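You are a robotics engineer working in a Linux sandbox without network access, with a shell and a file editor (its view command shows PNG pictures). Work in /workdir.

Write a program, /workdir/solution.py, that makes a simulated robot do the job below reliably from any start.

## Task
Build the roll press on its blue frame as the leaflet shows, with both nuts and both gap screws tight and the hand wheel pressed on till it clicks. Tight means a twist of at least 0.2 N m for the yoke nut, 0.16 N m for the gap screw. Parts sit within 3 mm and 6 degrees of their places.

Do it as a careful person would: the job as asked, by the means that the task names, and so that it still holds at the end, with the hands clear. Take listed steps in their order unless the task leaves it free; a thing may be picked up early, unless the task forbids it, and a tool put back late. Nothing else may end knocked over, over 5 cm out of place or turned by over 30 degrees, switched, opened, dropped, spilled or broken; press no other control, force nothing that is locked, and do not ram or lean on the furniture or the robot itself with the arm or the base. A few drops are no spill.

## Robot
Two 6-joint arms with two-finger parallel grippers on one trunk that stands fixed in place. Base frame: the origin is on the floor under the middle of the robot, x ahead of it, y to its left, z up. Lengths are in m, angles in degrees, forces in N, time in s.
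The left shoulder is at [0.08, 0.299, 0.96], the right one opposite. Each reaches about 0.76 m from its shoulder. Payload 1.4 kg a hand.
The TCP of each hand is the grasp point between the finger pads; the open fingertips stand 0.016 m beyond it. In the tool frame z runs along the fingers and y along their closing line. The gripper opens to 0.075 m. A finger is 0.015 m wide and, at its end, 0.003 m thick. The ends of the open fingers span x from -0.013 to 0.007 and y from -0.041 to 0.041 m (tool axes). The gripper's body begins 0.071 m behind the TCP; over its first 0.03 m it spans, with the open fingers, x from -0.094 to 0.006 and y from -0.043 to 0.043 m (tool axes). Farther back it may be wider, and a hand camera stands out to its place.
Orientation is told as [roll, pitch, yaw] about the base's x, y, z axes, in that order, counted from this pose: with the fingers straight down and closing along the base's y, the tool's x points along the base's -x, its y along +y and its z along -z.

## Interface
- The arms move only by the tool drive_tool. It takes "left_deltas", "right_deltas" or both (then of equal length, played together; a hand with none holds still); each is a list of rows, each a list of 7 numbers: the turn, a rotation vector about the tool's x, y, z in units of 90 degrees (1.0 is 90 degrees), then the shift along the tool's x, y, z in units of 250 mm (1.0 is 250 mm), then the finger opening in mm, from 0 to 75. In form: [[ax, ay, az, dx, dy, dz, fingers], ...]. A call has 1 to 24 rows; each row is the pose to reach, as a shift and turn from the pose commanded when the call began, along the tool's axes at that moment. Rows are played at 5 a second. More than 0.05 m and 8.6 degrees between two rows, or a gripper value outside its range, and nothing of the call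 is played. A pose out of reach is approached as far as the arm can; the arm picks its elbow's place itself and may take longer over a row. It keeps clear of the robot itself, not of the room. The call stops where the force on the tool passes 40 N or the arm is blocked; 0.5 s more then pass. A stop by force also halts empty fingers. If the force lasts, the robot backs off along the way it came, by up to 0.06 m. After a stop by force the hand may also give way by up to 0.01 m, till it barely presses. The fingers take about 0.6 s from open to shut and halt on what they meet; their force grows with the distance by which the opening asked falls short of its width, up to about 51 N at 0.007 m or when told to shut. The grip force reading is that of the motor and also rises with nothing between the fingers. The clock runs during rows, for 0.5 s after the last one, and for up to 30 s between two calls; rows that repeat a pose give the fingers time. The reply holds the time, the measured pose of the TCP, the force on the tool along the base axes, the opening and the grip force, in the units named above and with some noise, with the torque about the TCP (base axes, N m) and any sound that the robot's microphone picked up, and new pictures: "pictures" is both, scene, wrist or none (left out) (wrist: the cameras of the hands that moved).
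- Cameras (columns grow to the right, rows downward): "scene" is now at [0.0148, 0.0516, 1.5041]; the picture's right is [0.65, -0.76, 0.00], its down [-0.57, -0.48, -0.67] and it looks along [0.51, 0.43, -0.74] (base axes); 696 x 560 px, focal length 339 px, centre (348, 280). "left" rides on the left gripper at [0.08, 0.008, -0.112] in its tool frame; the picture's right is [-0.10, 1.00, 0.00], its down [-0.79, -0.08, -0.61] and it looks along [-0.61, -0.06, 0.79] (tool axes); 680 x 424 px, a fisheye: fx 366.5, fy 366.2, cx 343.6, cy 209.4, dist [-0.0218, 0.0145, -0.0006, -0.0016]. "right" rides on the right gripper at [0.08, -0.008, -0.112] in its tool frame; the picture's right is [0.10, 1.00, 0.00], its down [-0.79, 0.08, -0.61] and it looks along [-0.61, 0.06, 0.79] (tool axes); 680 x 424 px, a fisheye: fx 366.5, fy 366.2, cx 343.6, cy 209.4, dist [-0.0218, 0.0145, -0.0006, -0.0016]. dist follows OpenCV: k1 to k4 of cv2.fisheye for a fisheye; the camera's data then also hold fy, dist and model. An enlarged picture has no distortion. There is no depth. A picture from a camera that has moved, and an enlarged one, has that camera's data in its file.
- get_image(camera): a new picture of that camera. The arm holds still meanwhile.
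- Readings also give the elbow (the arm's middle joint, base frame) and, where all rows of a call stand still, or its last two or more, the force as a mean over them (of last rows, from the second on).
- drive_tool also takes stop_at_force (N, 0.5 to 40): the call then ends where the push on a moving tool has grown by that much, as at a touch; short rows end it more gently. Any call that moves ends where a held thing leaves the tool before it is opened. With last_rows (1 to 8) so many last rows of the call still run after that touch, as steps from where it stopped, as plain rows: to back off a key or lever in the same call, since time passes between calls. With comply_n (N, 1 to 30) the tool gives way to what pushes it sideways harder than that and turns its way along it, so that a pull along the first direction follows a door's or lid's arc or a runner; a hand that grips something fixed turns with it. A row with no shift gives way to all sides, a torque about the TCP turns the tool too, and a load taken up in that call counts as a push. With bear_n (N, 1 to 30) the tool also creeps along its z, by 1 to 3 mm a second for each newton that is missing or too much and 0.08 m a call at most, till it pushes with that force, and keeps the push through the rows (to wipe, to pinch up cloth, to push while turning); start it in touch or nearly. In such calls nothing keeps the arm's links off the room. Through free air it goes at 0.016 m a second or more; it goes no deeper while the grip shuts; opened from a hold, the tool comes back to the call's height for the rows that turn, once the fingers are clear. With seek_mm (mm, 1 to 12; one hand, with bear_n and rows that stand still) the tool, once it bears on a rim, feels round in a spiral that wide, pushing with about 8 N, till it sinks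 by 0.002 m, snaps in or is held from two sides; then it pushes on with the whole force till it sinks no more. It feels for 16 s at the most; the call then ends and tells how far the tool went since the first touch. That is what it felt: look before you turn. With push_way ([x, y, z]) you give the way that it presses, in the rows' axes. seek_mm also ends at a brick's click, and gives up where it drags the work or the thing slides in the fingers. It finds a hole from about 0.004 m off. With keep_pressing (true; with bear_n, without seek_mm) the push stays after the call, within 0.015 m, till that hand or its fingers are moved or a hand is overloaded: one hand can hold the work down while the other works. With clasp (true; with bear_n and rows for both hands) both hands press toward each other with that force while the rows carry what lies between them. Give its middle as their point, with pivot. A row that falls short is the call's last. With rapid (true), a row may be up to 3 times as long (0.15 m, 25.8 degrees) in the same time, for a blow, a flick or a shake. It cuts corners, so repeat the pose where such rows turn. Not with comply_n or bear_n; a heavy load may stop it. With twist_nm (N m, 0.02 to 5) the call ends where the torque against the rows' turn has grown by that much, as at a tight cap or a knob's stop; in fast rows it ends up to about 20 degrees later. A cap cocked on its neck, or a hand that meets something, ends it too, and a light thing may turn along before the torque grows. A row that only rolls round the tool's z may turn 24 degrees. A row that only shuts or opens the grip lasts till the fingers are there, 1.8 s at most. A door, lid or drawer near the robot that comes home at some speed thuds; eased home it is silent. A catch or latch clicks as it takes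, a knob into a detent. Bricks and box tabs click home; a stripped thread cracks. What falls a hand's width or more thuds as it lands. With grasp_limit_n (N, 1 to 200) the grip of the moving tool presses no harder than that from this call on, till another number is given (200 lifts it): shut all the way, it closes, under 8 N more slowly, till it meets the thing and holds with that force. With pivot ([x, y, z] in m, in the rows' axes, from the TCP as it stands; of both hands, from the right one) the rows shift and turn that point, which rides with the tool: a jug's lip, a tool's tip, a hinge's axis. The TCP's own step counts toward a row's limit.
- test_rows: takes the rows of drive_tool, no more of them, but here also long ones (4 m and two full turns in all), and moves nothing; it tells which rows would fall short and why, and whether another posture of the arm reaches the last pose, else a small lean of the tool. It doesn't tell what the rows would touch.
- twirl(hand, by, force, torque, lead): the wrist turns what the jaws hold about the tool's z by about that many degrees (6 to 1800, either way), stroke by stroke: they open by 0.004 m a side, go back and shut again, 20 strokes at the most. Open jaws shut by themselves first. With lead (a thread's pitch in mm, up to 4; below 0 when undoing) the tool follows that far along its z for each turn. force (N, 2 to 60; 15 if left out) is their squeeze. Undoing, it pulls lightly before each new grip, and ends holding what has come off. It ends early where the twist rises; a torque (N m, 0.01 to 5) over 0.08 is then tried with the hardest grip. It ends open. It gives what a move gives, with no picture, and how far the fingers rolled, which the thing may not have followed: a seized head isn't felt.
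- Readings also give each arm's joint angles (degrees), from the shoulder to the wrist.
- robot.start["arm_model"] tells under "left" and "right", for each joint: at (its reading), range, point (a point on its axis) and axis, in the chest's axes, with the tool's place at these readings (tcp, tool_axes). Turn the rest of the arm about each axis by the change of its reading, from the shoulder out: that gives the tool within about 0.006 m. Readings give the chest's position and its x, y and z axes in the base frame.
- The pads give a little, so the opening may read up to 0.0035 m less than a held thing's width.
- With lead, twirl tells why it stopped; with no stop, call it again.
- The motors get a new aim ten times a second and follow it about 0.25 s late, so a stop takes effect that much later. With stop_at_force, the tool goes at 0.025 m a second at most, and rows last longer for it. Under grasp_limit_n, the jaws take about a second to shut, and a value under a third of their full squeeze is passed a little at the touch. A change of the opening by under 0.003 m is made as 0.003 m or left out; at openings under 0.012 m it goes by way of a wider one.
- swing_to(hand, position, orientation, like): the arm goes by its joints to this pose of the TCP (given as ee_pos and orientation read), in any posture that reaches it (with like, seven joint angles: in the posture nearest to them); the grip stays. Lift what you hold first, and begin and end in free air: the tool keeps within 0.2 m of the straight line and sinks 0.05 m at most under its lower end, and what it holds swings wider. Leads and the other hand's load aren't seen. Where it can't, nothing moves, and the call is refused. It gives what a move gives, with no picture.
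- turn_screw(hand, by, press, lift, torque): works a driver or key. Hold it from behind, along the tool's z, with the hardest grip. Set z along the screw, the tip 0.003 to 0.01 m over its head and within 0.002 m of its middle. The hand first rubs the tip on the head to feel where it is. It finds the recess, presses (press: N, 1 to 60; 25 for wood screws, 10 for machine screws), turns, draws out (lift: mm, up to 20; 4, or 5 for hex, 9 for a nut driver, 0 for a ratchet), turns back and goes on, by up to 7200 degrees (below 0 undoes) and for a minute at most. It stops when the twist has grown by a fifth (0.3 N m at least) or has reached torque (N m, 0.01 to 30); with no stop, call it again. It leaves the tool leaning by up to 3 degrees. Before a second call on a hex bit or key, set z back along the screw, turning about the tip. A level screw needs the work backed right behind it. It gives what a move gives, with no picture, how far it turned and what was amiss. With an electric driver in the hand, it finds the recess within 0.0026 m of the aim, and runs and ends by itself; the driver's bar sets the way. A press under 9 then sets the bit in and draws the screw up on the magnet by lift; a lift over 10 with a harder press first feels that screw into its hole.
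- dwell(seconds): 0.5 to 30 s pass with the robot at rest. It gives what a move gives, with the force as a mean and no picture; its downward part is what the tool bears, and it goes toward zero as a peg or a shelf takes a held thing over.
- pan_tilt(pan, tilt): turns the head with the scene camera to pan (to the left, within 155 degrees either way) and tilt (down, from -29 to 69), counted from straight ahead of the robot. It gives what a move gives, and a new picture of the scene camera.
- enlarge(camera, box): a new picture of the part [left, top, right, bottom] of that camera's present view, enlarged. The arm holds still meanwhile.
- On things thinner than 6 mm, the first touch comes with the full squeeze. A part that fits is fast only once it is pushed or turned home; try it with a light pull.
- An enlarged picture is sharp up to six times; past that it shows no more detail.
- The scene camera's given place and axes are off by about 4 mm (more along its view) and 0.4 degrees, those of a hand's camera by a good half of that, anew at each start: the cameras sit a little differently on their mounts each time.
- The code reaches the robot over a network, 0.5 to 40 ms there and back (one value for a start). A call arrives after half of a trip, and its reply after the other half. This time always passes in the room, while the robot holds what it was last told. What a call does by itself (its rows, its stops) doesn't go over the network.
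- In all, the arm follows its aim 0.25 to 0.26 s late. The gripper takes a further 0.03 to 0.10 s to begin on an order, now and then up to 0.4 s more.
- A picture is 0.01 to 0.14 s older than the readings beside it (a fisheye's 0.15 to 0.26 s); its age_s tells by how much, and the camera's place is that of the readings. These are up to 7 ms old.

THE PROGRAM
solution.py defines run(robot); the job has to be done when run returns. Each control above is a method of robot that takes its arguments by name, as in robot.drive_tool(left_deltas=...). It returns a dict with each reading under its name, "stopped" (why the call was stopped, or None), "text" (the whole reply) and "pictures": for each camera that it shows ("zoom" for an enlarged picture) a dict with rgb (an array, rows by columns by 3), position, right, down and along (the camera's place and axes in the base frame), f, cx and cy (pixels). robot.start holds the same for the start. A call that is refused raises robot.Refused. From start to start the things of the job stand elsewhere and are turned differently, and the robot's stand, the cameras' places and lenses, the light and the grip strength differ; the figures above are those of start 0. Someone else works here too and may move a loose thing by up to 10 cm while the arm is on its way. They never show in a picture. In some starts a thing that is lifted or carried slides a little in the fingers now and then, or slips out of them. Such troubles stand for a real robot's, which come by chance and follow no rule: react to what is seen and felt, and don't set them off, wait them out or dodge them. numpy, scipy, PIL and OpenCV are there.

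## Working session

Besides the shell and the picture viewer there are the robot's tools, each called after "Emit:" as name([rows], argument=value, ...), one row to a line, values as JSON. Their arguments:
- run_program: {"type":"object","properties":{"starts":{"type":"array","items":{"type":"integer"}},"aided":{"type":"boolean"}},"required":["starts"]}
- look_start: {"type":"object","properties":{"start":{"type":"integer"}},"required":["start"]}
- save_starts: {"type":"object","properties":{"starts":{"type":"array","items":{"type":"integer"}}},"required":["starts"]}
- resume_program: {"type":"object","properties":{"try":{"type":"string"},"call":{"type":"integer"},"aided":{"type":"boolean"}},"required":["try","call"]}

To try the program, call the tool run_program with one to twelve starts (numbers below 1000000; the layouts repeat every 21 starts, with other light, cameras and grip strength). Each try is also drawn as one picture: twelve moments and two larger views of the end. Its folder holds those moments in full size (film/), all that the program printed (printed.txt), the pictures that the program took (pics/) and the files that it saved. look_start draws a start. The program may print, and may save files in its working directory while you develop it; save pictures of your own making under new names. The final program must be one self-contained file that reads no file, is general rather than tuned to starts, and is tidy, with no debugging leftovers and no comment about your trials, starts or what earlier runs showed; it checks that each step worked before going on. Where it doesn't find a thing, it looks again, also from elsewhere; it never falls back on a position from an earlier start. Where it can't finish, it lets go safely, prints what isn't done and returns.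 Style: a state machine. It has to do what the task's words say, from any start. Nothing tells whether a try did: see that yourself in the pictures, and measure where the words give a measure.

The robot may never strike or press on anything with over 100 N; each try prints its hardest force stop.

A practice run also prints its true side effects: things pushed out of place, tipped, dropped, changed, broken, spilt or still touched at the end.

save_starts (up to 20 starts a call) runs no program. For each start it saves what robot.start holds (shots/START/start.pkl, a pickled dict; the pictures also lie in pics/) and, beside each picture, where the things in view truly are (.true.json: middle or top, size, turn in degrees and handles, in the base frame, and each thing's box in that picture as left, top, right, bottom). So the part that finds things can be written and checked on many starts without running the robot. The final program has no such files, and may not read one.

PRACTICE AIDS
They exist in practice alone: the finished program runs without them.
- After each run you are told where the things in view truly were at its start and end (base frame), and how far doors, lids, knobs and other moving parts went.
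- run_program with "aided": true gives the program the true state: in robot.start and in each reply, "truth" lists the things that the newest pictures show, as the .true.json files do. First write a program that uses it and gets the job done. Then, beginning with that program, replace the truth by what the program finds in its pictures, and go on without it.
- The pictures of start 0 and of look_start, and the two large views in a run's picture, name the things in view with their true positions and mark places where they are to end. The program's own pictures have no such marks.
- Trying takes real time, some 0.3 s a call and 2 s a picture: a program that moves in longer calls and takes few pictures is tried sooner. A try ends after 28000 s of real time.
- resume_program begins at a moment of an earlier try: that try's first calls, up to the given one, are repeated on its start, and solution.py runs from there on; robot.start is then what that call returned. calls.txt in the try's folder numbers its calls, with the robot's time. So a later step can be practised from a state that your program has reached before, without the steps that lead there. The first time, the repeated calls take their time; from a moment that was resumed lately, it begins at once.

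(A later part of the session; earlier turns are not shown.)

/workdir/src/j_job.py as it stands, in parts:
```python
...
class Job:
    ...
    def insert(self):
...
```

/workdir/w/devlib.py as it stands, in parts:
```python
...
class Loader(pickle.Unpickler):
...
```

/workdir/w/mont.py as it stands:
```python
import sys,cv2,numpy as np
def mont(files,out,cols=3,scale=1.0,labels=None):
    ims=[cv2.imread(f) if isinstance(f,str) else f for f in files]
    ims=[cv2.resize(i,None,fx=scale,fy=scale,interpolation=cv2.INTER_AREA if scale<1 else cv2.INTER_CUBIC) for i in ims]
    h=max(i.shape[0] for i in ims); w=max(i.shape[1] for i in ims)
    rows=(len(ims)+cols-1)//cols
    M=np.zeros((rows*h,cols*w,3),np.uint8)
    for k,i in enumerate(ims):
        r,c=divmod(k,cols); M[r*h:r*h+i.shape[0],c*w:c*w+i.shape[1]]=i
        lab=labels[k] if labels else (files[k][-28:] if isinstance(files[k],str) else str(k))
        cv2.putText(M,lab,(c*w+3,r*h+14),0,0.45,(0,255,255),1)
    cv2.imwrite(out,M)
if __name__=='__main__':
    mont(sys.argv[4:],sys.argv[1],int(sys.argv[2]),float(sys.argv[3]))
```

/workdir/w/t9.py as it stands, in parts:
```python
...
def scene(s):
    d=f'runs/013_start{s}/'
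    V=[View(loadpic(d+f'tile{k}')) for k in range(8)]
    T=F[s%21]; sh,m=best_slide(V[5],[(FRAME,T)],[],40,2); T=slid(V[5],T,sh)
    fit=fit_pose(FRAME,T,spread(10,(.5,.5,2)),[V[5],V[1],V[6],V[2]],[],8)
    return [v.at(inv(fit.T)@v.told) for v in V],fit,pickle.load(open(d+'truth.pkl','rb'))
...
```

```bash
cd /workdir && cat src/h_plan.py; cat w/ed.py w/n.sh; cat w/t9.py | head -60
```

```text
# ---------------------------------------------------------------- what goes where

class Seat:
    """A place for a part. Counted back along `way`: from where it comes straight on, where it meets its guides,
    and how far short it may be let go."""

    def __init__(self, kind, name, T, approach, entry=0.0, drop=0.0, way=-EZ):
        self.kind, self.name, self.T, self.way = kind, name, T, way
        self.approach, self.entry, self.drop = approach * MM, entry * MM, drop * MM

    def at(self, rise):
        return shifted(self.T, -rise * self.way)

    def rise(self, T):
        """How far short of the seat the part is at T."""
        return float((apply(self.T, self.kind.shape.middle) - apply(T, self.kind.shape.middle)) @ self.way)

    def tip(self, rise):
        """The point of the part that must find the guides."""
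        T, shape = self.at(rise), self.kind.shape
        lead = 0 if self.kind in ROLLS else ((shape.cloud - shape.middle) @ (self.way @ T[:3, :3])).max()
        return apply(T, shape.middle) + lead * self.way


def press_seats():
    """The seats in the order of the leaflet."""
    lower, upper = SILL_TOP + HALF_HIGH, SILL_TOP + HALF_HIGH + DOUBLE_HIGH
    yoke_top, over = POST_TOP + YOKE_HIGH, turned(np.eye(4), HALF.shape.middle, np.pi * EY)

    def seat(kind, name, x, y, z, clear, guides, drop=0, turn=np.eye(4)):
        return Seat(kind, name, pose(np.array([x, y, z]) * MM) @ turn, clear - z, guides - z, drop)

    def pair(kind, name, x, z, guides, drop=0, turn=np.eye(4)):
        return [seat(kind, f"{side} {name}", -s * x, s * STAND_Y, z, STUD_TOP + 8, guides, drop, turn) for side, s in SIDE.items()]

    return [*pair(HALF, "lower half bearing", 0, SILL_TOP, POST_TOP, 45),
            seat(LOWER_ROLL, "lower roll", 0, 0, lower, STUD_TOP + 16, lower + 7),
            *pair(DOUBLE, "double bearing", 0, lower, POST_TOP, 28),
            seat(UPPER_ROLL, "upper roll", 0, 0, upper, STUD_TOP + 16, upper + 7),
            *pair(HALF, "upper half bearing", 0, upper, POST_TOP, 13, over),
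            seat(YOKE, "yoke", 0, 0, POST_TOP, STUD_TOP + 20, STUD_TOP, 5),
            *pair(NUT, "yoke nut", STUD_X, yoke_top, STUD_TOP),
            *pair(SCREW, "gap screw", 0, upper + HALF_HIGH, yoke_top),
            seat(TABLE, "rear feed table", BLOCK_X, 0, BLOCK_TOP, 85, PEG_TOP, 7.5),
            seat(TABLE, "front feed table", -BLOCK_X, 0, BLOCK_TOP, 55, PEG_TOP, 5),
            Seat(WHEEL, "hand wheel", pose(np.array([0, -HUB_SEAT - HUB_END, upper]) * MM), SHAFT_END - HUB_SEAT + 10,
                 SHAFT_END - HUB_SEAT, 0, EY)]


class Bench:
    """What stands where: the press as far as it is built, the loose parts, their stands, the leaflet, the robot's chest."""

    def __init__(self, base):
        self.base = base
        self.press, self.parts, self.stands = [(FRAME, np.eye(4))], [], []
        self.top = list(FRAME.cloud[:4, :2])  # points that are known to lie on the bench

    def add(self, part):
        self.parts.append(part)
        self.top.append(part.middle()[:2])
        place = footing(part.T)
        if part.stand and all(norm((place - T)[:3, 3]) > 15 * MM for _, T in self.stands):
            self.stands.append((part.stand, place))

    def visible(self, without=None):
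        return self.press + self.stands + [(p.kind.shape, p.T) for p in self.parts if p is not without]

    def solids(self, without=None):
        return self.visible(without) + [(LEAFLET, np.eye(4)), (CHEST, self.base)]

    def free_spots(self, size, without, count=6):
        """Places with room for a part of this size, well apart, the roomiest first."""
        hull = cv2.convexHull(np.float32(self.top))
        grid = np.stack(np.meshgrid(*[np.arange(*span, 0.015) for span in BENCH_AREA.T]), -1).reshape(-1, 2)
        grid = grid[[cv2.pointPolygonTest(hull, tuple(p), True) > 0.01 for p in grid]]
        taken = np.vstack([apply(T, shape.skin)[:, :2] for shape, T in self.visible(without)])
        room = np.where((np.abs(grid) < FRAME.high[:2]).all(1), 0, cKDTree(taken).query(grid)[0])
        spots = []
        for i in np.argsort(0.15 * grid[:, 0] - np.minimum(room, size + 0.05)):
            if room[i] > min(size, 0.035) + 0.01 and all(norm(grid[i] - spot[:2]) > 0.07 for spot in spots):
                spots.append(np.r_[grid[i], 0])
        return spots[:count]


# ---------------------------------------------------------------- choosing arms and grips

FIRST_STROKE = 60 * DEG  # the least turn that the hand which brings a nut or screw must give it
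STROKE_TURN, STROKE_PACE = 8 * DEG, np.array([5, 4, 5, 9, 9, 9]) * DEG  # of the tool and of the joints, in a row


def posture_cost(arm, tools, steps):
    """For many tool poses: the cost of standing in each, and after each of the steps; inf where out of reach."""
    room = np.min([arm.solve(step @ tools)[1] for step in steps], 0)
    tilt = np.arctan2(-tools[..., 2, 0], -tools[..., 2, 2]) / DEG
    cost = 2 * (1 - ramp(room, 0, 15 * DEG)) ** 2 + 2 * tools[..., 2, 1] ** 2
    return np.where(room < 0, np.inf, cost + 1.5 * (np.maximum(tilt - 20, 0) / 35) ** 2 + np.maximum(10 - tilt, 0) / 60)


def crowding(least, limit):
    """The cost of passing so near to something."""
    return np.inf if least < limit else 3 * max(0, 1 - least / (6 * MM)) ** 2


def hover_over(kind):
    """How far the hand rises from a grip until the part, or the fingers, are clear."""
    return {SCREW: 40, WHEEL: 55, YOKE: 30}.get(kind, 38) * MM


class Station:
    """A pose in which a part is taken or left. Its costs for each arm, grip and turn of the part count the arm's
    posture at first; what the hand may run into is added where a plan asks for it."""

    def __init__(self, arms, kind, T, steps, solids, holds):
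        self.arms, self.kind, self.T, self.solids, self.holds = arms, kind, T, solids, holds
        self.costs, self.checked = np.full((len(arms),) + holds.shape[:2], np.inf, np.float32), {}
        tools = T @ holds
        fit = (tools[..., 2, 2] < -0.2) & (np.abs(tools[..., 2, 1]) < 0.65)
        fit[fit] = lowest(hand_shape("left", 0), tools[fit]) > -0.5 * MM
        for costs, arm in zip(self.costs, arms):
            costs[fit] = posture_cost(arm, tools[fit], steps)

    def check(self, a, g, grip):
        """The full cost of the cheapest turn for an arm and a grip, the hold, and the rise at which to let go."""
        t = int(self.costs[a, g].argmin())
        if (a, g, t) not in self.checked:
            cost, self.checked[a, g, t] = self.hindrance(self.arms[a].hand, grip, self.holds[g, t])
            self.costs[a, g, t] += cost
        return self.costs[a, g, t], self.holds[g, t], self.checked[a, g, t]

    def best(self, grip):
        """The same for the truly cheapest turn, where there is just one arm and one grip."""
        while (0, 0, self.costs[0, 0].argmin()) not in self.checked:
            self.check(0, 0, grip)
        return self.check(0, 0, grip)


class Spot(Station):
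    """A station on the bench."""

    def __init__(self, arms, kind, T, solids, holds, vacant=False):
        super().__init__(arms, kind, T, [np.eye(4), pose(hover_over(kind) * EZ)], solids, holds)
        self.vacant = vacant

    def hindrance(self, hand, grip, hold):
        if self.vacant and gap(self.kind.shape, self.T, self.solids, 10 * MM) < 10 * MM:
            self.costs[:] = np.inf
        shape, T = hand_shape(hand, grip.wide), self.T @ hold
        least = lowest(shape, T) + 2 * MM
        for rise in (0, 12, 25, 40):
            if least >= 1.5 * MM:
                least = min(least, gap(shape, shifted(T, rise * MM * EZ), self.solids + [(self.kind.shape, self.T)]))
        return crowding(least, 1.5 * MM), 0.0


class Berth(Station):
    """A station in the press. A threaded part must also be turned there."""

    def __init__(self, arms, seat, solids, holds):
        self.seat = seat
        self.turns = [turned(np.eye(4), seat.T[:3, 3], -a * FIRST_STROKE * EZ) for a in (0.5, 1) if seat.kind in THREADED]
        steps = [pose(-rise * seat.way) for rise in (seat.drop / 2, seat.approach)] + self.turns
        super().__init__(arms, seat.kind, seat.T, steps, solids, holds)

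    def hindrance(self, hand, grip, hold):
        seat, shape = self.seat, hand_shape(hand, grip.loose)
        limit = -0.5 * MM if seat.kind is TABLE else 1.5 * MM
        least, best = 6 * MM, (np.inf, 0.0)
        rises = np.arange(seat.drop, seat.approach, 12 * MM)[1:]
        for T in [turn @ seat.T for turn in self.turns] + [seat.at(rise) for rise in [seat.drop, *rises, seat.approach]]:
            if least >= limit:
                least = min(least, gap(shape, T @ hold, self.solids))
        for rise in np.linspace(seat.drop, 0, 1 + min(12, int(seat.drop / MM))):
            if crowding(least, limit) < best[0]:
                least = min(least, gap(shape, seat.at(rise) @ hold, self.solids))
                best = min(best, (crowding(least, limit) + 2 * rise / max(seat.drop, MM), rise))
        return best


class Move:
    """An arm takes a part with a grip and brings it to a seat. `take` and `give` are the tool's poses in the part's axes."""

    def __init__(self, arm, grip, part, take, seat, give, release):
        self.arm, self.grip, self.part, self.take = arm, grip, part, take
        self.seat, self.give, self.release = seat, give, release


def spare_seat(kind, T):
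    return Seat(kind, "spare spot", T, hover_over(kind) / MM)


def spare_spots(arms, kind, bench, without, holds):
    """All the ways to lay a part down on a free place of the bench."""
    solids = bench.solids(without)
    return [Spot(arms, kind, pose(at, rot(yaw * EZ)) @ rest.T, solids, holds, True)
            for at in bench.free_spots(kind.shape.size, without) for rest in kind.rests if rest.stand is None
            for yaw in np.arange(0, rest.period - 1e-6, 15 * DEG)]


def cheapest_path(costs, sources, fees, regrip, legs):
    """From a table of costs by station and by grip, with the goal in its last row: the total, and the legs as
    (station, grip, station), from one of the first `sources` stations. `regrip` is the cost of each further leg."""
    stages = costs[sources:-1]
    ahead, values = [costs[-1] + fees], []
    for _ in range(legs - 1):
        values.append((stages + ahead[-1]).min(1))
        ahead.append((stages + values[-1][:, None]).min(0) + fees + regrip)
    totals = costs[:sources] + np.array(ahead)[:, None]
    left, here, grip = np.unravel_index(totals.argmin(), totals.shape)
    path = []
    for leg in range(left - 1, -1, -1):
        stage = (stages[:, grip] + values[leg]).argmin()
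        path.append((here, grip, sources + stage))
        here, grip = sources + stage, (stages[stage] + ahead[leg]).argmin()
    return totals.min(), path + [(here, grip, len(costs) - 1)]


def best_move(arms, parts, seat, bench, failed):
    """The first move on the cheapest way for one of the parts to the seat, or None. A part that no grip takes
    straight there is laid down on the way. Arms and grips that are listed as failed cost more."""
    kind, count, regrip = seat.kind, len(seat.kind.grips), 4 + 0.7 * seat.kind.weight
    fees = np.float32([grip.cost + 1.5 * failed.count((arm, grip)) for arm in arms for grip in kind.grips])
    stations = [Spot(arms, kind, part.T, bench.solids(part), kind.holds) for part in parts]
    goal = Berth(arms, seat, bench.solids(parts[0] if len(parts) == 1 else None), kind.holds)
    goal.costs[:, [grip.cost >= MAKESHIFT for grip in kind.grips]] = np.inf
    bound, best = 60.0, None
    for legs in (1, 4):
        if legs > 1 and bound > regrip + 4:
            stations += spare_spots(arms, kind, bench, parts[0] if len(parts) == 1 else None, kind.holds)
        row = stations + [goal]
        costs = np.array([station.costs.min(-1).ravel() for station in row])
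        for _ in range(1500):
            hope, path = cheapest_path(costs, len(parts), fees, regrip, legs if len(stations) > len(parts) else 1)
            if hope > bound - 0.3 * len(path):
                break
            ends = [[row[i].check(*divmod(k, count), kind.grips[k % count]) for i in (start, end)] for start, k, end in path]
            total = sum(take[0] + give[0] + fees[k] + regrip for (take, give), (_, k, _) in zip(ends, path)) - regrip
            if total < bound:
                (start, k, end), (take, give) = path[0], ends[0]
                target = seat if row[end] is goal else spare_seat(kind, row[end].T)
                bound, best = total, Move(arms[k // count], kind.grips[k % count], parts[start], take[1], target, *give[1:])
                best.note = round(float(total), 1), [(arms[k // count].hand[0], int(k % count)) for _, k, _ in path], _  # DEV
            for i in {i for start, _, end in path for i in (start, end)}:
                costs[i] = row[i].costs.min(-1).ravel()
    return best


def present_holds(arm):
    return np.array([[turn @ arm.hold() for turn in arm.load.kind.turns]])


def revised_move(move, bench):
    """The move as it must be made with the part as it now lies in the hand; None if it cannot be made so."""
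    cost, give, release = Berth([move.arm], move.seat, bench.solids(), present_holds(move.arm)).best(move.grip)
    return Move(move.arm, move.grip, move.part, move.take, move.seat, give, release) if cost < np.inf else None


def best_set_down(move, bench):
    """A move that lays the part, as the arm now holds it, on a free place of the bench, or else back where it was."""
    arm, kind = move.arm, move.part.kind
    spots = spare_spots([arm], kind, bench, None, present_holds(arm))
    for _ in range(200 * bool(spots)):
        spot = min(spots, key=lambda s: s.costs.min() + 3 * (1 - s.T[2, :3] @ move.part.T[2, :3]))
        hope = spot.costs.min()
        cost, give, _ = spot.best(move.grip)
        if cost < hope + 0.3:
            return Move(arm, move.grip, move.part, move.take, spare_seat(kind, spot.T), give, 0.0)
    return Move(arm, move.grip, move.part, move.take, spare_seat(kind, move.part.T), move.take, 0.0)


class Winding:
    """How an arm turns a threaded part: with this grip, in strokes from the bearing `high` to `low`.
    A stroke is as long as one call allows, and keeps the elbow well bent."""

    def __init__(self, arm, seat, grip, solids):
        self.arm, self.seat, self.grip = arm, seat, grip
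        shape, bearings = hand_shape(arm.hand, grip.wide), np.arange(-160, 161, 5) * DEG
        poses = np.array([self.tool(bearing, 0) for bearing in bearings])
        q, room = arm.solve(poses)
        free = (np.minimum(room, arm.solve(shifted(poses, seat.approach * EZ))[1]) > 8 * DEG) & (q[:, 2] > 50 * DEG)
        free[free] = [gap(shape, T, solids) > 2.5 * MM for T in poses[free]]
        rows = np.maximum((np.abs(np.diff(q, axis=0)) / STROKE_PACE).max(1), 5 * DEG / STROKE_TURN)
        along = np.r_[0, np.cumsum(np.where(free[1:] & free[:-1], rows, 99))]
        ends = np.searchsorted(along, along + 17, "right") - 1
        first = np.argmax(bearings[ends] - bearings - 1e-3 * (along[ends] - along))
        self.low, self.high = bearings[first], bearings[ends[first]]

    def tool(self, bearing, rise):
        return self.seat.at(rise) @ pose(R=rot(bearing * EZ)) @ self.grip.T

    def arc(self, last, rise):
        """The joint angles from the present bearing to another, one set a row."""
        across = (inv(self.seat.T) @ self.arm.tool())[:3, 1]
        bearings = np.linspace(np.arctan2(-across[0], across[1]), last, 40)
        route = self.arm.solve(np.array([self.tool(bearing, rise) for bearing in bearings]))[0]
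        return paced(self.arm, route, STROKE_TURN, STROKE_PACE)


def best_winding(arms, seat, solids):
    """The arm and grip with the longest stroke; deep and upright grips are liked better."""
    usual = seat.kind.grips[0]
    grips = [Grip(apply(usual.T, usual.pad) / MM, 0, tilt, usual.width / MM, cost + 25 * (tilt / 70) ** 4, (0, depth))
             for tilt in (0, 20, 40, 50, 60, 70) for depth, cost in ((4, 0), (7, 6), (10, 22))]
    choices = [Winding(arm, seat, grip, solids) for grip in grips for arm in arms]
    return max(choices, key=lambda w: w.high - w.low - w.grip.cost * DEG)


# ---------------------------------------------------------------- routes

def ascent(arm, q, bodies, height):
    """The joint angles on the way up from q until everything in the hand is above `height`."""
    route = [q]
    while len(route) < 30 and min(lowest(shape, arm.tool(route[-1]) @ place) for shape, place in bodies) < height:
        q, room = arm.solve(shifted(arm.tool(route[-1]), 10 * MM * EZ))
        route.append(q if room > 3 * DEG else route[-1] - 1 * DEG * JOINT[1])
    return route


def paced(arm, route, turn=6.5 * DEG, joints=6.5 * DEG):
    """The route in even steps, one a row, with a gentle start and end."""
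    poses = [arm.tool(q) for q in route]
    steps = np.array([pose_step(a, b) for a, b in zip(poses, poses[1:])]).reshape(-1, 2, 3)
    lengths = np.c_[np.linalg.norm(steps, axis=2) / (32 * MM, turn), np.abs(np.diff(route, axis=0)) / joints]
    along = np.r_[0, np.cumsum(lengths.max(1) + 1e-6)]
    pace = np.ones(int(along[-1] + 2.3))
    pace[[0, -1]] = 0.35
    marks = np.cumsum(pace) / pace.sum() * along[-1]
    return np.array([np.interp(marks, along, joint) for joint in np.transpose(route)]).T


def way_back(arm, distance):
    """The route by which the arm came, backward, up to where the tool was so far from here."""
    route = [arm.angles()]
    for q in arm.trail[::-1]:
        route.append(q)
        if norm((arm.tool(q) - arm.tool())[:3, 3]) > distance:
            break
    return paced(arm, route)


def passage(arm, goal, solids, berth):
    """The lowest route to the joint angles `goal` that keeps the hand and its load so far from the solids."""
    def room(q):
        T = arm.tool(q)
        return min(min(gap(shape, T @ place, solids, berth + 5 * MM), lowest(shape, T @ place)) for shape, place in bodies)

    bodies = [(hand_shape(arm.hand, max(arm.opening, arm.width)), np.eye(4))]
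    if arm.load:
        bodies.append((arm.load.kind.shape, inv(arm.hold())))
    start = arm.angles()
    near = norm((arm.tool(goal) - arm.tool())[:2, 3]) < 50 * MM
    routes = []
    for height in np.array([0] * near + [80, 110, 140, 170, 200, 240]) * MM:
        up, down = ascent(arm, start, bodies, height), ascent(arm, goal, bodies, height)
        across = np.linspace(up[-1], down[-1], 3 + int(np.abs(up[-1] - down[-1]).max() / (2 * DEG)))
        route = up + list(across[1:-1]) + down[::-1]
        least = min(room(q) for q in across)
        routes.append((least, route))
        if least >= (min(room(start), room(goal)) - 1 * MM if height == 0 else berth):
            return paced(arm, route)
    return paced(arm, max(routes, key=lambda r: r[0])[1])


def vantage(arm, target, solids, turn, least_tilt, distance):
    """A tool pose from which the hand camera looks straight at the target, turned so far from the arm's own
    direction; None if the arm reaches none."""
    toward = target - apply(arm.base, shoulder(arm.hand))
    for tilt in np.arange(least_tilt, 61, 5) * DEG:
        R = tool_axes(tilt, np.arctan2(toward[1], toward[0]) + turn * DEG)
        T = pose(target - R @ (arm.mount[:3, 3] + distance * arm.mount[:3, 2]), R)
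        shape = hand_shape(arm.hand, 75 * MM)
        if arm.solve(T)[1] > 10 * DEG and min(lowest(shape, T), gap(shape, T, solids, 40 * MM)) >= 40 * MM:
            return T
    return None
def sub(f,a,b,cnt=1):
    f='/workdir/src/'+f; s=open(f).read(); assert s.count(a)>=1,(f,a); open(f,'w').write(s.replace(a,b,cnt))
def between(f,a,b,new):
    f='/workdir/src/'+f; s=open(f).read(); i=s.index(a); j=s.index(b,i); open(f,'w').write(s[:i]+new+s[j:])
#!/bin/bash
# n.sh RUN regex [width]
for d in /workdir/runs/$1*; do echo "## ${d##*/}"; grep -E "$2" $d/notes.txt | sed -E 's/ +/ /g; s/\[ /[/g; s/ \]/]/g' | cut -c1-${3:-140}; done
exec(open('/workdir/w/p1.py').read().split("if __name__")[0])
def scene(s):
    d=f'runs/013_start{s}/'
    V=[View(loadpic(d+f'tile{k}')) for k in range(8)]
    T=F[s%21]; sh,m=best_slide(V[5],[(FRAME,T)],[],40,2); T=slid(V[5],T,sh)
    fit=fit_pose(FRAME,T,spread(10,(.5,.5,2)),[V[5],V[1],V[6],V[2]],[],8)
    return [v.at(inv(fit.T)@v.told) for v in V],fit,pickle.load(open(d+'truth.pkl','rb'))
if __name__=='__main__':
  for s in map(int,sys.argv[1:]):
    V,fit,truth=scene(s); t0=time.time()
    D=detect(V,[x.kind for x in press_seats()],[(FRAME,np.eye(4),1*MM)])
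    print(s,'frame',round(fit.share,2),'time',round(time.time()-t0,1),len(D))
    out=[]; used=set(); tk=lambda t:(lambda k: LOWER_ROLL if k in ROLLS else k)(NAMES.get(t['name'],HALF))
    for p in D:
        c=apply(F[s%21],p.middle()); m=[t for t in truth if norm(c[:2]-t['centre'][:2])<.02]
        if m: used.add(id(m[0]))
        ok=m and tk(m[0]) is p.kind and (p.kind is not HALF or abs(p.T[2,2]-np.cos(m[0]['tilt']*DEG))<.1) and (p.kind is HALF or p.stand or p.T[2,2]>.9)
        if not ok and len(truth)>15 or not p.certain(): out.append(f"{p.kind.name}:{p.merit:.2f}"+('' if ok else f' !WRONG {p.T[:3,3]} up{p.T[2,:3]}'))
    print('  ',', '.join(out),'| missing',[t['name'] for t in truth if id(t) not in used],flush=True)
```

```bash
cd /workdir && ls runs/038_start218 | head -40; w/n.sh 038_start218 'stock|TROUBLE|frame|calibrated|plan' 220 | head -40; cat w/build.py
```

```text
c0000_begin.ck
c0004_survey.ck
c0012_calibrate.ck
c0018_choose.ck
c0018_search.ck
c0025_choose.ck
c0025_pick.ck
c0032_carry.ck
c0036_insert.ck
c0041_lower.ck
c0042_release.ck
c0044_inspect.ck
c0045_choose.ck
c0045_complete.ck
c0045_pick.ck
c0051_carry.ck
c0052_lay_down.ck
c0057_choose.ck
c0057_pick.ck
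c0063_carry.ck
c0067_insert.ck
c0072_lower.ck
c0073_release.ck
c0075_inspect.ck
c0076_choose.ck
c0076_complete.ck
c0076_recover.ck
c0076_survey.ck
c0086_choose.ck
c0086_search.ck
c0094_choose.ck
c0094_recover.ck
c0094_survey.ck
c0104_choose.ck
c0104_search.ck
c0112_choose.ck
c0112_recover.ck
c0112_survey.ck
c0122_choose.ck
c0122_search.ck
## 038_start218
[4 4s] frame [0.41 0.43 0.74] 44.918
[12 4s] stock 14 of 16 [] [('yoke n', [-52, -237], 0.92), ('half b', [-42, 194], 0.91), ('yoke', [111, 193], 0.88), ('yoke n', [-2, -277], 0.87), ('half b', [-119, 117], 0.83), ('double', [-180, -129], 0.83), ('feed t', 
[18 44s] calibrated [('left', array([-4.97, 2.55, -3.33]), array([0.03, 0.36, -0.56, 0.05, 1.09, -0.75]))]
[20 48s] stock 14 of 16 [] []
[22 54s] stock 14 of 16 [] []
[25 68s] stock 14 of 16 [] []
[25 68s] plan left lower half bearing left (0.5, [('l', 28)], 4) [0.09 -0.01 -1.] [0.09 0. -1.] 7.5
[45 102s] plan right lower half bearing spare (7.4, [('l', 636), ('l', 29)], 31) [0.1 0.14 -0.98] [0.17 -0.04 -0.98] 0.0
[57 125s] plan right lower half bearing right (0.7, [('l', 29)], 0) [-0.04 -0.17 -0.98] [0.17 0. -0.98] 15.0
[76 154s] TROUBLE no lower roll is to be seen
[86 162s] stock 12 of 14 [] []
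[89 196s] stock 12 of 14 [] []
[91 202s] stock 12 of 14 [] []
[94 218s] stock 12 of 14 [] []
[94 218s] TROUBLE no lower roll is to be seen
[104 233s] stock 12 of 14 [] []
[107 264s] stock 12 of 14 [] []
[109 271s] stock 12 of 14 [] []
[112 285s] stock 12 of 14 [] []
[112 285s] TROUBLE no lower roll is to be seen
[122 300s] stock 12 of 14 [] []
[125 334s] stock 12 of 14 [] []
[127 340s] stock 12 of 14 [] []
[130 354s] stock 12 of 14 [] []
[130 354s] TROUBLE no lower roll is to be seen
[140 370s] stock 12 of 14 [] []
[143 405s] stock 12 of 14 [] []
[145 412s] stock 12 of 14 [] []
[148 425s] stock 12 of 14 [] []
[148 425s] TROUBLE no lower roll is to be seen
[158 441s] stock 12 of 14 [] []
[161 477s] stock 12 of 14 [] []
[163 482s] stock 12 of 14 [] []
[166 499s] stock 12 of 14 [] []
[166 499s] TROUBLE no lower roll is to be seen
[176 516s] stock 12 of 14 [] []
[179 553s] stock 12 of 14 [] []
[181 559s] stock 12 of 14 [] []
[184 575s] stock 12 of 14 [] []
"""build.py [final] | [key=value ...] [x=file]"""
import glob,sys,re
src='\n\n'.join(open(f).read().rstrip('\n')+'\n' for f in sorted(glob.glob('/workdir/src/*.py')))
if sys.argv[1:2]==['final']:
    src=''.join(l for l in src.splitlines(True) if not l.rstrip().endswith('# DEV'))
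else:
    src+='\n\n'+open('/workdir/w/devlib.py').read()
    for a in sys.argv[1:]:
        k,v=a.split('=',1)
        if k=='x': src+='\n'+open(v).read()
        elif k=='resume':
            run,n=v.split(':'); f=sorted(glob.glob(f'/workdir/runs/{run}*/c{int(n):04d}_*.ck'),key=__import__('os').path.getmtime)[-1]; src+=f'\nRESUME={f!r}\n'; print(f)
        elif k=='state': src+=f'\nRESUME_STATE={v!r}\n'
        elif k=='stop': src+=f'\nSTOP=lambda job,name: name=="choose" and job.seats and job.seats[0].name=={v!r}\n'
open('/workdir/solution.py','w').write(src)
compile(src,'solution.py','exec')
```

```bash
cd /workdir && grep -E '^\[12 ' runs/038_start218/notes.txt | cut -c1-900; ls runs/038_start218 | grep -v '\.ck$' | grep -v '^k' | head -50; cat w/dev.py; cat w/devlib.py
```

```text
[12 4s] stock 14 of 16 [] [('yoke n', [-52, -237], 0.92), ('half b', [-42, 194], 0.91), ('yoke', [111, 193], 0.88), ('yoke n', [-2, -277], 0.87), ('half b', [-119, 117], 0.83), ('double', [-180, -129], 0.83), ('feed t', [66, -347], 0.82), ('double', [-145, -33], 0.82), ('half b', [-195, -303], 0.82, [-0.0, 0.0, -1.0]), ('feed t', [117, -261], 0.81), ('half b', [-71, -131], 0.78, [-0.0, 0.0, -1.0]), ('hand w', [53, -149], 0.75), ('gap sc', [-8, -420], 0.75), ('gap sc', [-25, -362], 0.73)]
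[12 4s] == calibrate left lower half bearing
calls.txt
film
film.png
log.pkl
notes.txt
pics
printed.txt
solution.py
v0012.pkl
v0020.pkl
v0022.pkl
v0025.pkl
v0086.pkl
v0089.pkl
v0091.pkl
v0094.pkl
v0104.pkl
v0107.pkl
v0109.pkl
v0112.pkl
v0122.pkl
v0125.pkl
v0127.pkl
v0130.pkl
v0140.pkl
v0143.pkl
v0145.pkl
v0148.pkl
v0158.pkl
v0161.pkl
v0163.pkl
v0166.pkl
v0176.pkl
v0179.pkl
v0181.pkl
v0184.pkl
v0194.pkl
v0197.pkl
v0199.pkl
v0202.pkl
import glob,os,pickle,json,sys
for _f in sorted(glob.glob('/workdir/src/*.py'))+['/workdir/w/devlib.py']: exec(compile(open(_f).read(),_f,'exec'))
def note(*a): print(*[round(float(x), 3) if isinstance(x, (float, np.floating)) else x for x in a])
def replay(*a): pass
np.set_printoptions(precision=2,suppress=True,linewidth=170)
sys.path.insert(0,'/workdir/w')
from mont import mont
def loadpic(f):
    f=f[:-4] if f.endswith('.png') else f
    p=pickle.load(open(f+'.pkl','rb')) if os.path.exists(f+'.pkl') else json.load(open(f+'.json'))
    p['rgb']=cv2.imread(f+'.png')[:,:,::-1].copy(); return p
def loadkept(f):
    a=list(Loader(open(f,'rb')).load()); a[3].rgb=cv2.imdecode(a[3].rgb,1); return a
def loadck(f): return converted(Loader(open(f,'rb')).load()[0])
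def draw(view,items,flip=False,scale=1,crop=None,pad=25):
    im=cv2.resize(view.rgb[:,:,::-1],None,fx=scale,fy=scale,interpolation=cv2.INTER_CUBIC).copy(); allu=[]
    for sh,T in items:
        P,_,_,col,cont,_=sh.outline(apply(inv(T),view.T[:3,3]))
        u=(view.project(apply(T,P))+.5)*scale-.5; allu.append(u)
        for q,c in zip(u,cont):
            if np.abs(q).max()<5000: cv2.circle(im,(int(q[0]*16),int(q[1]*16)),10,(0,255,0) if c else (255,0,255),-1,cv2.LINE_AA,4)
    if crop:
        u=allu[-1]; a=np.maximum(u.min(0)-pad,0).astype(int); b=(u.max(0)+pad).astype(int); im=im[a[1]:b[1],a[0]:b[0]]
    return im[::-1,::-1].copy() if flip else im
def drawres(v,shape,T,bl,scale=2,reach=5,flip=True):
    im=cv2.resize((255*(v.rgb/255)**.75).astype(np.uint8)[:,:,::-1],None,fx=scale,fy=scale,interpolation=cv2.INTER_CUBIC).copy()
    P,uv,nr,col,con,idx=seen_edges(shape,T,v,bl); off,w=nearest_edges(v,uv,nr,col,con,reach)
    for u,n,o,k,c in zip((uv+.5)*scale-.5,nr,off,w,con):
        a=tuple((u*16).astype(int)); b=tuple(((u+n*o*scale*4)*16).astype(int))
        if k>.05: cv2.line(im,a,b,(0,0,255),1,cv2.LINE_AA,4)
        cv2.circle(im,a,20,((0,255,0) if c else (255,0,255)) if k>.05 else (255,255,0),-1,cv2.LINE_AA,4)
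    return im[::-1,::-1].copy() if flip else im
# ---------------------------------------------------------------- development only
import glob, io, os, pickle, time, traceback
UNITS = np.array([MM] * 3 + [DEG] * 3)
np.set_printoptions(precision=2, suppress=True, linewidth=200)
DEV = dict(n=0, pic=0, log=[], t=0.0, robot=None, stop=None)
def note(*a):
    with open("notes.txt", "a") as f:
        print(f"[{DEV['n']} {DEV['t']:.0f}s]", *[round(float(x), 3) if isinstance(x, (float, np.floating)) else x for x in a], file=f)
def trace(tag, arm, **k):
    DEV["log"].append(dict(tag=tag, n=DEV["n"], hand=arm.hand, q=arm.q.copy(), angles=arm.angles(), state=arm.state.copy(), wrench=np.r_[arm.force, arm.torque], weight=arm.weight, width=arm.width, **k))
    if tag == "settled": note("  settled", k["tries"], round(k["size"], 2), k["miss"] / UNITS)
    if tag == "locate": note("  locate", round(k["share"], 2), k["step"] / UNITS, "chi", round(k["chi"], 1))
def replay(shape, T, info, view, blockers, search, fit):
    if DEV.get("kept") == (DEV["n"], id(shape)): return
    DEV["kept"] = (DEV["n"], id(shape))
    name = [k.name for k in KINDS if k.shape is shape] + ["frame" if shape in (FRAME, YOKED) else "other"]
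    v = view.at(view.T); v.rgb = cv2.imencode(".jpg", view.rgb, [cv2.IMWRITE_JPEG_QUALITY, 96, cv2.IMWRITE_JPEG_SAMPLING_FACTOR, cv2.IMWRITE_JPEG_SAMPLING_FACTOR_444])[1]; v.cache = {}
    with open(f"k{DEV['n']:04d}_{name[0].replace(' ', '')}.pkl", "wb") as f: Saver(f).dump((shape, T, info, v, blockers, search, fit))
def _names():
    d = {id(v): ("g", k) for k, v in globals().items() if isinstance(v, (type, Shape)) and getattr(v, "__module__", __name__) == __name__}
    for i, k in enumerate(KINDS):
        d[id(k)] = ("K", i); d[id(k.shape)] = ("S", i)
        d.update({id(g): ("G", (i, j)) for j, g in enumerate(k.grips)})
    d[id(DEV["robot"])] = ("r", 0); d.pop(id(None), None)
    return d
class Old: pass
VERBOSE = False
OLD_KINDS = {"lower half": HALF, "upper half": HALF, "double": DOUBLE, "lower roll": LOWER_ROLL, "upper roll": UPPER_ROLL, "yoke": YOKE, "nut": NUT, "screw": SCREW, "table": TABLE, "wheel": WHEEL}
OLD_SHAPES = {k: v.shape for k, v in OLD_KINDS.items()}
OLD_STANDS = {"lower roll": RACK, "upper roll": RACK, "screw": SCREW_BLOCK, "wheel": CRADLE}
def converted(job):
    """An old checkpoint at a choose state, in the new classes."""
    if not job.seats or not isinstance(job.seats[0].kind, str): return job
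    seats = press_seats(); done = len(seats) - len(job.seats)
    bench = Bench(job.bench.base); bench.stands = job.bench.stands
    bench.top += [T[:2, 3] for _, T in bench.stands] + [np.array([-0.2, -0.1]), np.array([-0.2, 0.1])] * (done > 0)
    bench.press += [(s.kind.shape, s.T) for s in seats[:done]]
    for p in job.bench.parts:
        over = turned(np.eye(4), HALF.shape.middle, np.pi * EY) if p.kind == "upper half" else np.eye(4)
        bench.add(Part(OLD_KINDS[p.kind], p.T @ over, OLD_STANDS.get(p.kind)))
    job.bench, job.seats, job.hands = bench, seats[done:], job.arms
    job.height = job.winding = None
    for a in job.arms: a.load = None
    return job
class Saver(pickle.Pickler):
    def persistent_id(s, o):
        if not hasattr(s, "names"): s.names = _names()
        if isinstance(o, dict) and "pictures" in o and "text" in o: return ("v", {k: v for k, v in o.items() if k != "pictures"})
        if isinstance(o, Shape) and hasattr(o, "key"): return ("h", o.key)
        return s.names.get(id(o))
class Loader(pickle.Unpickler):
    def persistent_load(s, p):
        return {"g": lambda k: globals().get(k, Old), "s": OLD_SHAPES.get, "t": OLD_STANDS.get, "K": lambda i: KINDS[i], "S": lambda i: KINDS[i].shape, "G": lambda k: KINDS[k[0]].grips[k[1]], "r": lambda k: DEV["robot"], "v": lambda k: k, "h": lambda k: gripper_shape(*k)}[p[0]](p[1])
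_gripper_shape = gripper_shape
def gripper_shape(*k):
    s = _gripper_shape(*k); s.key = k; return s
class Counting:
    def __init__(s, robot): s.r = robot; s.start = robot.start; s.Refused = robot.Refused
    def __getattr__(s, name):
        def call(**k):
            r = getattr(s.r, name)(**k); DEV["n"] += 1; DEV["t"] = r.get("t", DEV["t"])
            for cam, p in r.get("pictures", {}).items():
                if name in ("enlarge", "get_image"): DEV["last"] = (DEV["n"], cam)
            if r.get("stopped"): note("STOPPED", name, r["stopped"])
            if r.get("heard"): note("HEARD", r["heard"])
            for line in r["text"].splitlines():
                if "short" in line.lower(): note("SHORT", line[:160])
            return r
        return call
def checkpoint(job, state):
    name = state.__name__
    note("==", name, job.seats[0].name if job.seats else "")
    if job.wide is not None: job.wide.cache = {}
    wide = job.wide.rgb if job.wide is not None else None
    if job.wide is not None: job.wide.rgb = None
    for a in job.arms + job.hands: a.lens.rgb = None
    with open(f"c{DEV['n']:04d}_{name}.ck", "wb") as f: Saver(f).dump((job, name, DEV["n"]))
    if job.wide is not None: job.wide.rgb = wide
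    pickle.dump(DEV["log"], open("log.pkl", "wb"))
    if STOP and STOP(job, name): raise SystemExit
def develop(robot):
    DEV["robot"] = Counting(robot)
    try:
        if RESUME and robot.start["t"] > 0:
            job, name, DEV["n"] = Loader(open(RESUME, "rb")).load()
            job = converted(job)
            fresh = Job(type("R", (), dict(start=pickle.load(open("/workdir/shots/1/start.pkl", "rb")))))
            for k, v in fresh.__dict__.items(): job.__dict__.setdefault(k, v)
            for a in job.arms:
                for k, v in fresh.hands[0].__dict__.items(): a.__dict__.setdefault(k, np.copy(v) if isinstance(v, np.ndarray) else v)
            if EXPERIMENT: EXPERIMENT(job)
            else: job.run(getattr(job, RESUME_STATE or name))
        else:
            job = Job(DEV["robot"]); job.run(job.begin)
    except SystemExit: pass
    except Exception:
        note(traceback.format_exc()); print(traceback.format_exc()[-600:])
    pickle.dump(DEV["log"], open("log.pkl", "wb"))
    return True
RESUME = RESUME_STATE = STOP = EXPERIMENT = None
def snap(job, arm=None, at=None, r=0.05, tag=""):
    """Save close pictures of a spot from the scene camera and the hand camera."""
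    at = job.move.seat.at(job.move.seat.entry)[:3, 3] if at is None else np.asarray(at, float)
    job.wide.rgb = np.zeros((560, 696, 3), np.uint8) if job.wide.rgb is None else job.wide.rgb
    v = enlarged(job.robot, job.wide, around(at, r, (-r, r)))
    if v is not None: cv2.imwrite(f"s{DEV['n']:04d}_scene{tag}.jpg", v.rgb[:, :, ::-1])
    if arm is not None:
        v = arm.look(around(at, 0.6 * r, (-0.6 * r, 0.6 * r)), 70); cv2.imwrite(f"s{DEV['n']:04d}_hand{tag}.jpg", v.rgb[::-1, ::-1, ::-1])
def brief(r):
    return " | ".join(l for l in r["text"].splitlines() if not l.startswith(("left_", "right_", "t:", "chest", "head ")))[:500]

def offset(job):
    T, seat = job.move.arm.held(), job.move.seat
    return pose_step(seat.T, T @ inv(seat.kind.own_turn(seat.T[:3, :3].T @ T[:3, :3]))) / UNITS
def keep_views(views):
    out = []
    for view in views:
        if view is not None:
            v = view.at(view.T); v.rgb = cv2.imencode(".jpg", view.rgb, [cv2.IMWRITE_JPEG_QUALITY, 96, cv2.IMWRITE_JPEG_SAMPLING_FACTOR, cv2.IMWRITE_JPEG_SAMPLING_FACTOR_444])[1]; v.cache = {}; out.append(v)
    with open(f"v{DEV['n']:04d}.pkl", "wb") as f: Saver(f).dump(out)
```

```bash
cd /workdir && cat > w/v.py <<'EOF'
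# v.py cols scale RUN:n,n : kept survey/search views -> w/m1.png
exec(open('/workdir/w/dev.py').read())
def loadviews(run,n):
    V=Loader(open(glob.glob(f'/workdir/runs/{run}*/v{n:04d}.pkl')[0],'rb')).load()
    for v in V: v.rgb=cv2.imdecode(v.rgb,1)
    return V
if __name__=='__main__':
    ims=[]
    for a in sys.argv[3:]:
        run,ns=a.split(':')
        for n in ns.split(','):
            for v in loadviews(run,int(n)): ims.append(cv2.resize(v.rgb[:,:,::-1],None,fx=float(sys.argv[2]),fy=float(sys.argv[2]),interpolation=cv2.INTER_AREA))
    cv2.imwrite('/workdir/w/m1.png',mont(ims,int(sys.argv[1])))
EOF
cat w/mont.py; python3 w/v.py 4 0.6 038_start218:12,20,22,25
```

```text
import sys,cv2,numpy as np
def mont(files,out,cols=3,scale=1.0,labels=None):
    ims=[cv2.imread(f) if isinstance(f,str) else f for f in files]
    ims=[cv2.resize(i,None,fx=scale,fy=scale,interpolation=cv2.INTER_AREA if scale<1 else cv2.INTER_CUBIC) for i in ims]
    h=max(i.shape[0] for i in ims); w=max(i.shape[1] for i in ims)
    rows=(len(ims)+cols-1)//cols
    M=np.zeros((rows*h,cols*w,3),np.uint8)
    for k,i in enumerate(ims):
        r,c=divmod(k,cols); M[r*h:r*h+i.shape[0],c*w:c*w+i.shape[1]]=i
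        lab=labels[k] if labels else (files[k][-28:] if isinstance(files[k],str) else str(k))
        cv2.putText(M,lab,(c*w+3,r*h+14),0,0.45,(0,255,255),1)
    cv2.imwrite(out,M)
if __name__=='__main__':
    mont(sys.argv[4:],sys.argv[1],int(sys.argv[2]),float(sys.argv[3]))Traceback (most recent call last):
  File "/workdir/w/v.py", line 13, in <module>
    cv2.imwrite('/workdir/w/m1.png',mont(ims,int(sys.argv[1])))
                                    ~~~~^^^^^^^^^^^^^^^^^^^^^^
  File "/workdir/w/mont.py", line 12, in mont
    cv2.imwrite(out,M)
    ~~~~~~~~~~~^^^^^^^
cv2.error: OpenCV(4.12.0) :-1: error: (-5:Bad argument) in function 'imwrite'
> Overload resolution failed:
>  - Expected 'filename' to be a str or path-like object
>  - Expected 'filename' to be a str or path-like object
```

```bash
cd /workdir && sed -i "s|cv2.imwrite('/workdir/w/m1.png',mont(ims,int(sys.argv\[1\])))|mont(ims,'/workdir/w/m1.png',int(sys.argv[1]))|" w/v.py && python3 w/v.py 4 0.6 038_start218:12,20,22,25
```

```text
(no output)
```

View /workdir/w/m1.png

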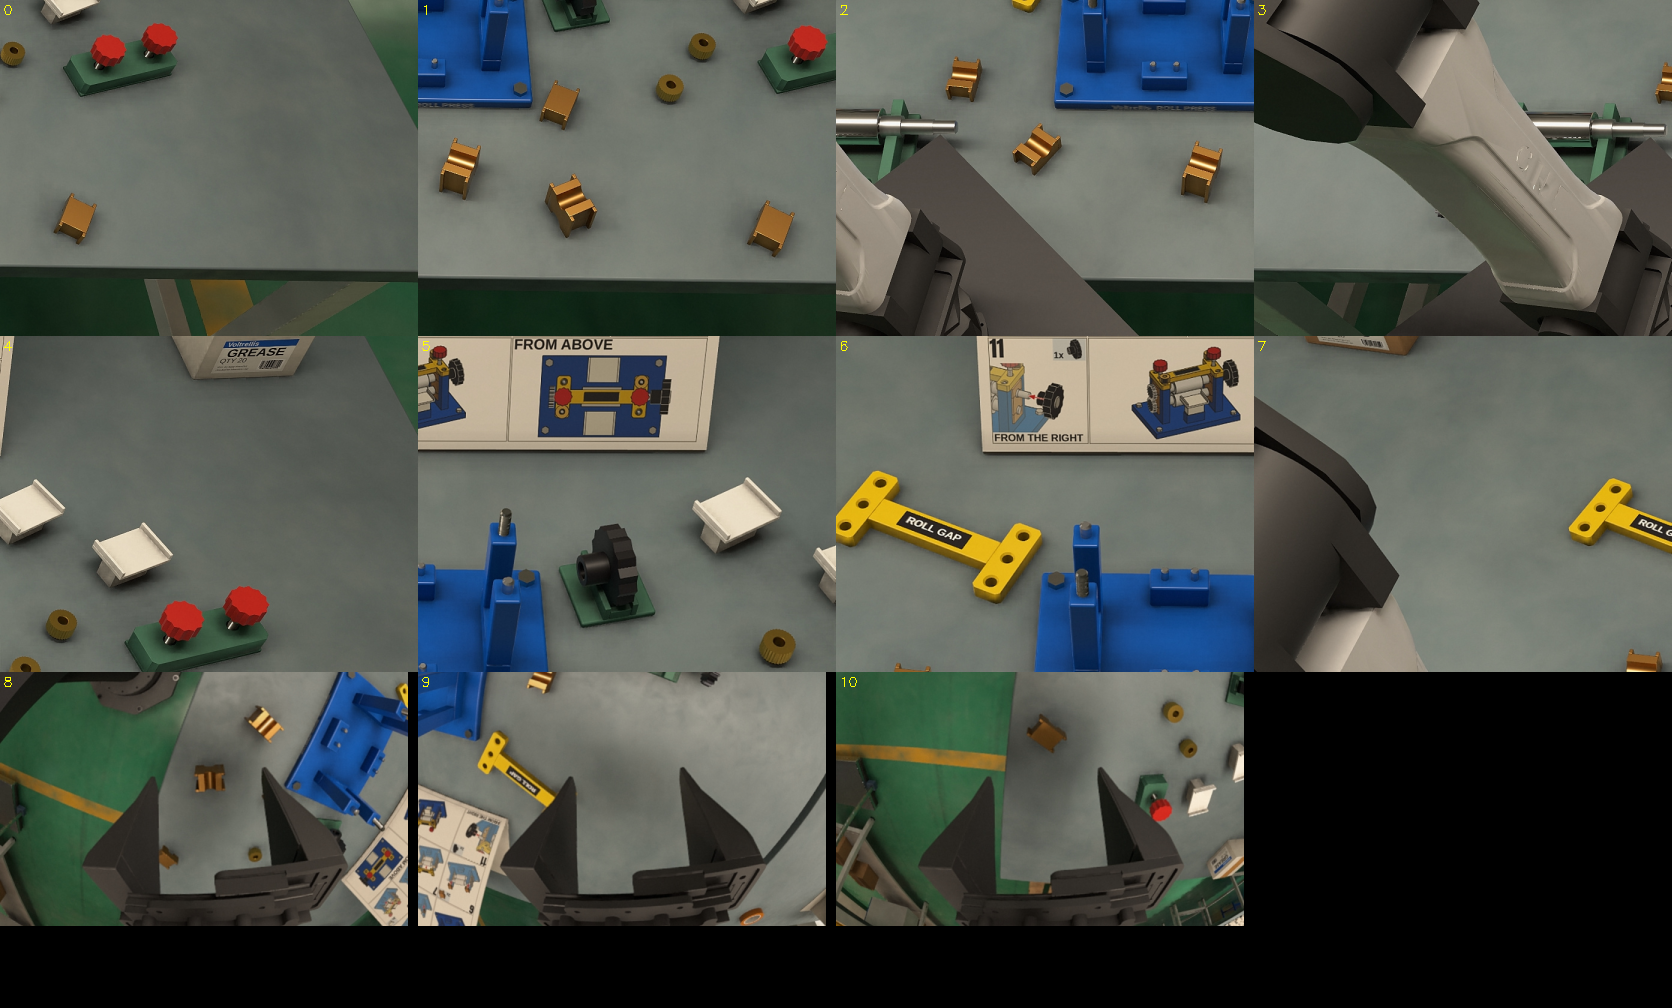

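```bash
cd /workdir && ls shots/8/pics runs/013_start8 | head -60; python3 - <<'EOF'
import json,cv2,sys
sys.path.insert(0,'w')
from mont import mont
import glob
for s in (8,0):
    t=json.load(open(glob.glob(f'shots/{s}/pics/*scene.true.json')[0]))
    t=t if isinstance(t,list) else t.get('things',t)
    for x in t:
        if 'roll' in x['name'] or 'rack' in x['name']: print(s,x['name'],x.get('centre'),x.get('box'))
mont([glob.glob('shots/8/pics/*scene.png')[0],glob.glob('shots/0/pics/*scene.png')[0],glob.glob('shots/8/pics/*left.png')[0],glob.glob('shots/0/pics/*left.png')[0]],'w/m1.png',2)
EOF
```

```text
runs/013_start8:
cal_left0.pkl
cal_left0.png
cal_left1.pkl
cal_left1.png
cal_left2.pkl
cal_left2.png
calls.txt
calz_left0.pkl
calz_left0.png
calz_left1.pkl
calz_left1.png
calz_left2.pkl
calz_left2.png
film
film.png
log.pkl
pics
printed.txt
solution.py
tile0.pkl
tile0.png
tile1.pkl
tile1.png
tile2.pkl
tile2.png
tile3.pkl
tile3.png
tile4.pkl
tile4.png
tile5.pkl
tile5.png
tile6.pkl
tile6.png
tile7.pkl
tile7.png
truth.pkl
wide.pkl
wide.png

shots/8/pics:
000_left.json
000_left.png
000_left.true.json
000_right.json
000_right.png
000_right.true.json
000_scene.json
000_scene.png
000_scene.true.json
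8 lower roll [0.073, 0.504, 0.771] [232, 254, 267, 269]
8 long-ended upper roll [0.131, 0.548, 0.771] [238, 240, 305, 246]
0 lower roll [0.137, 0.494, 0.771] [246, 360, 275, 368]
0 long-ended upper roll [0.187, 0.547, 0.771] [238, 334, 280, 352]
```

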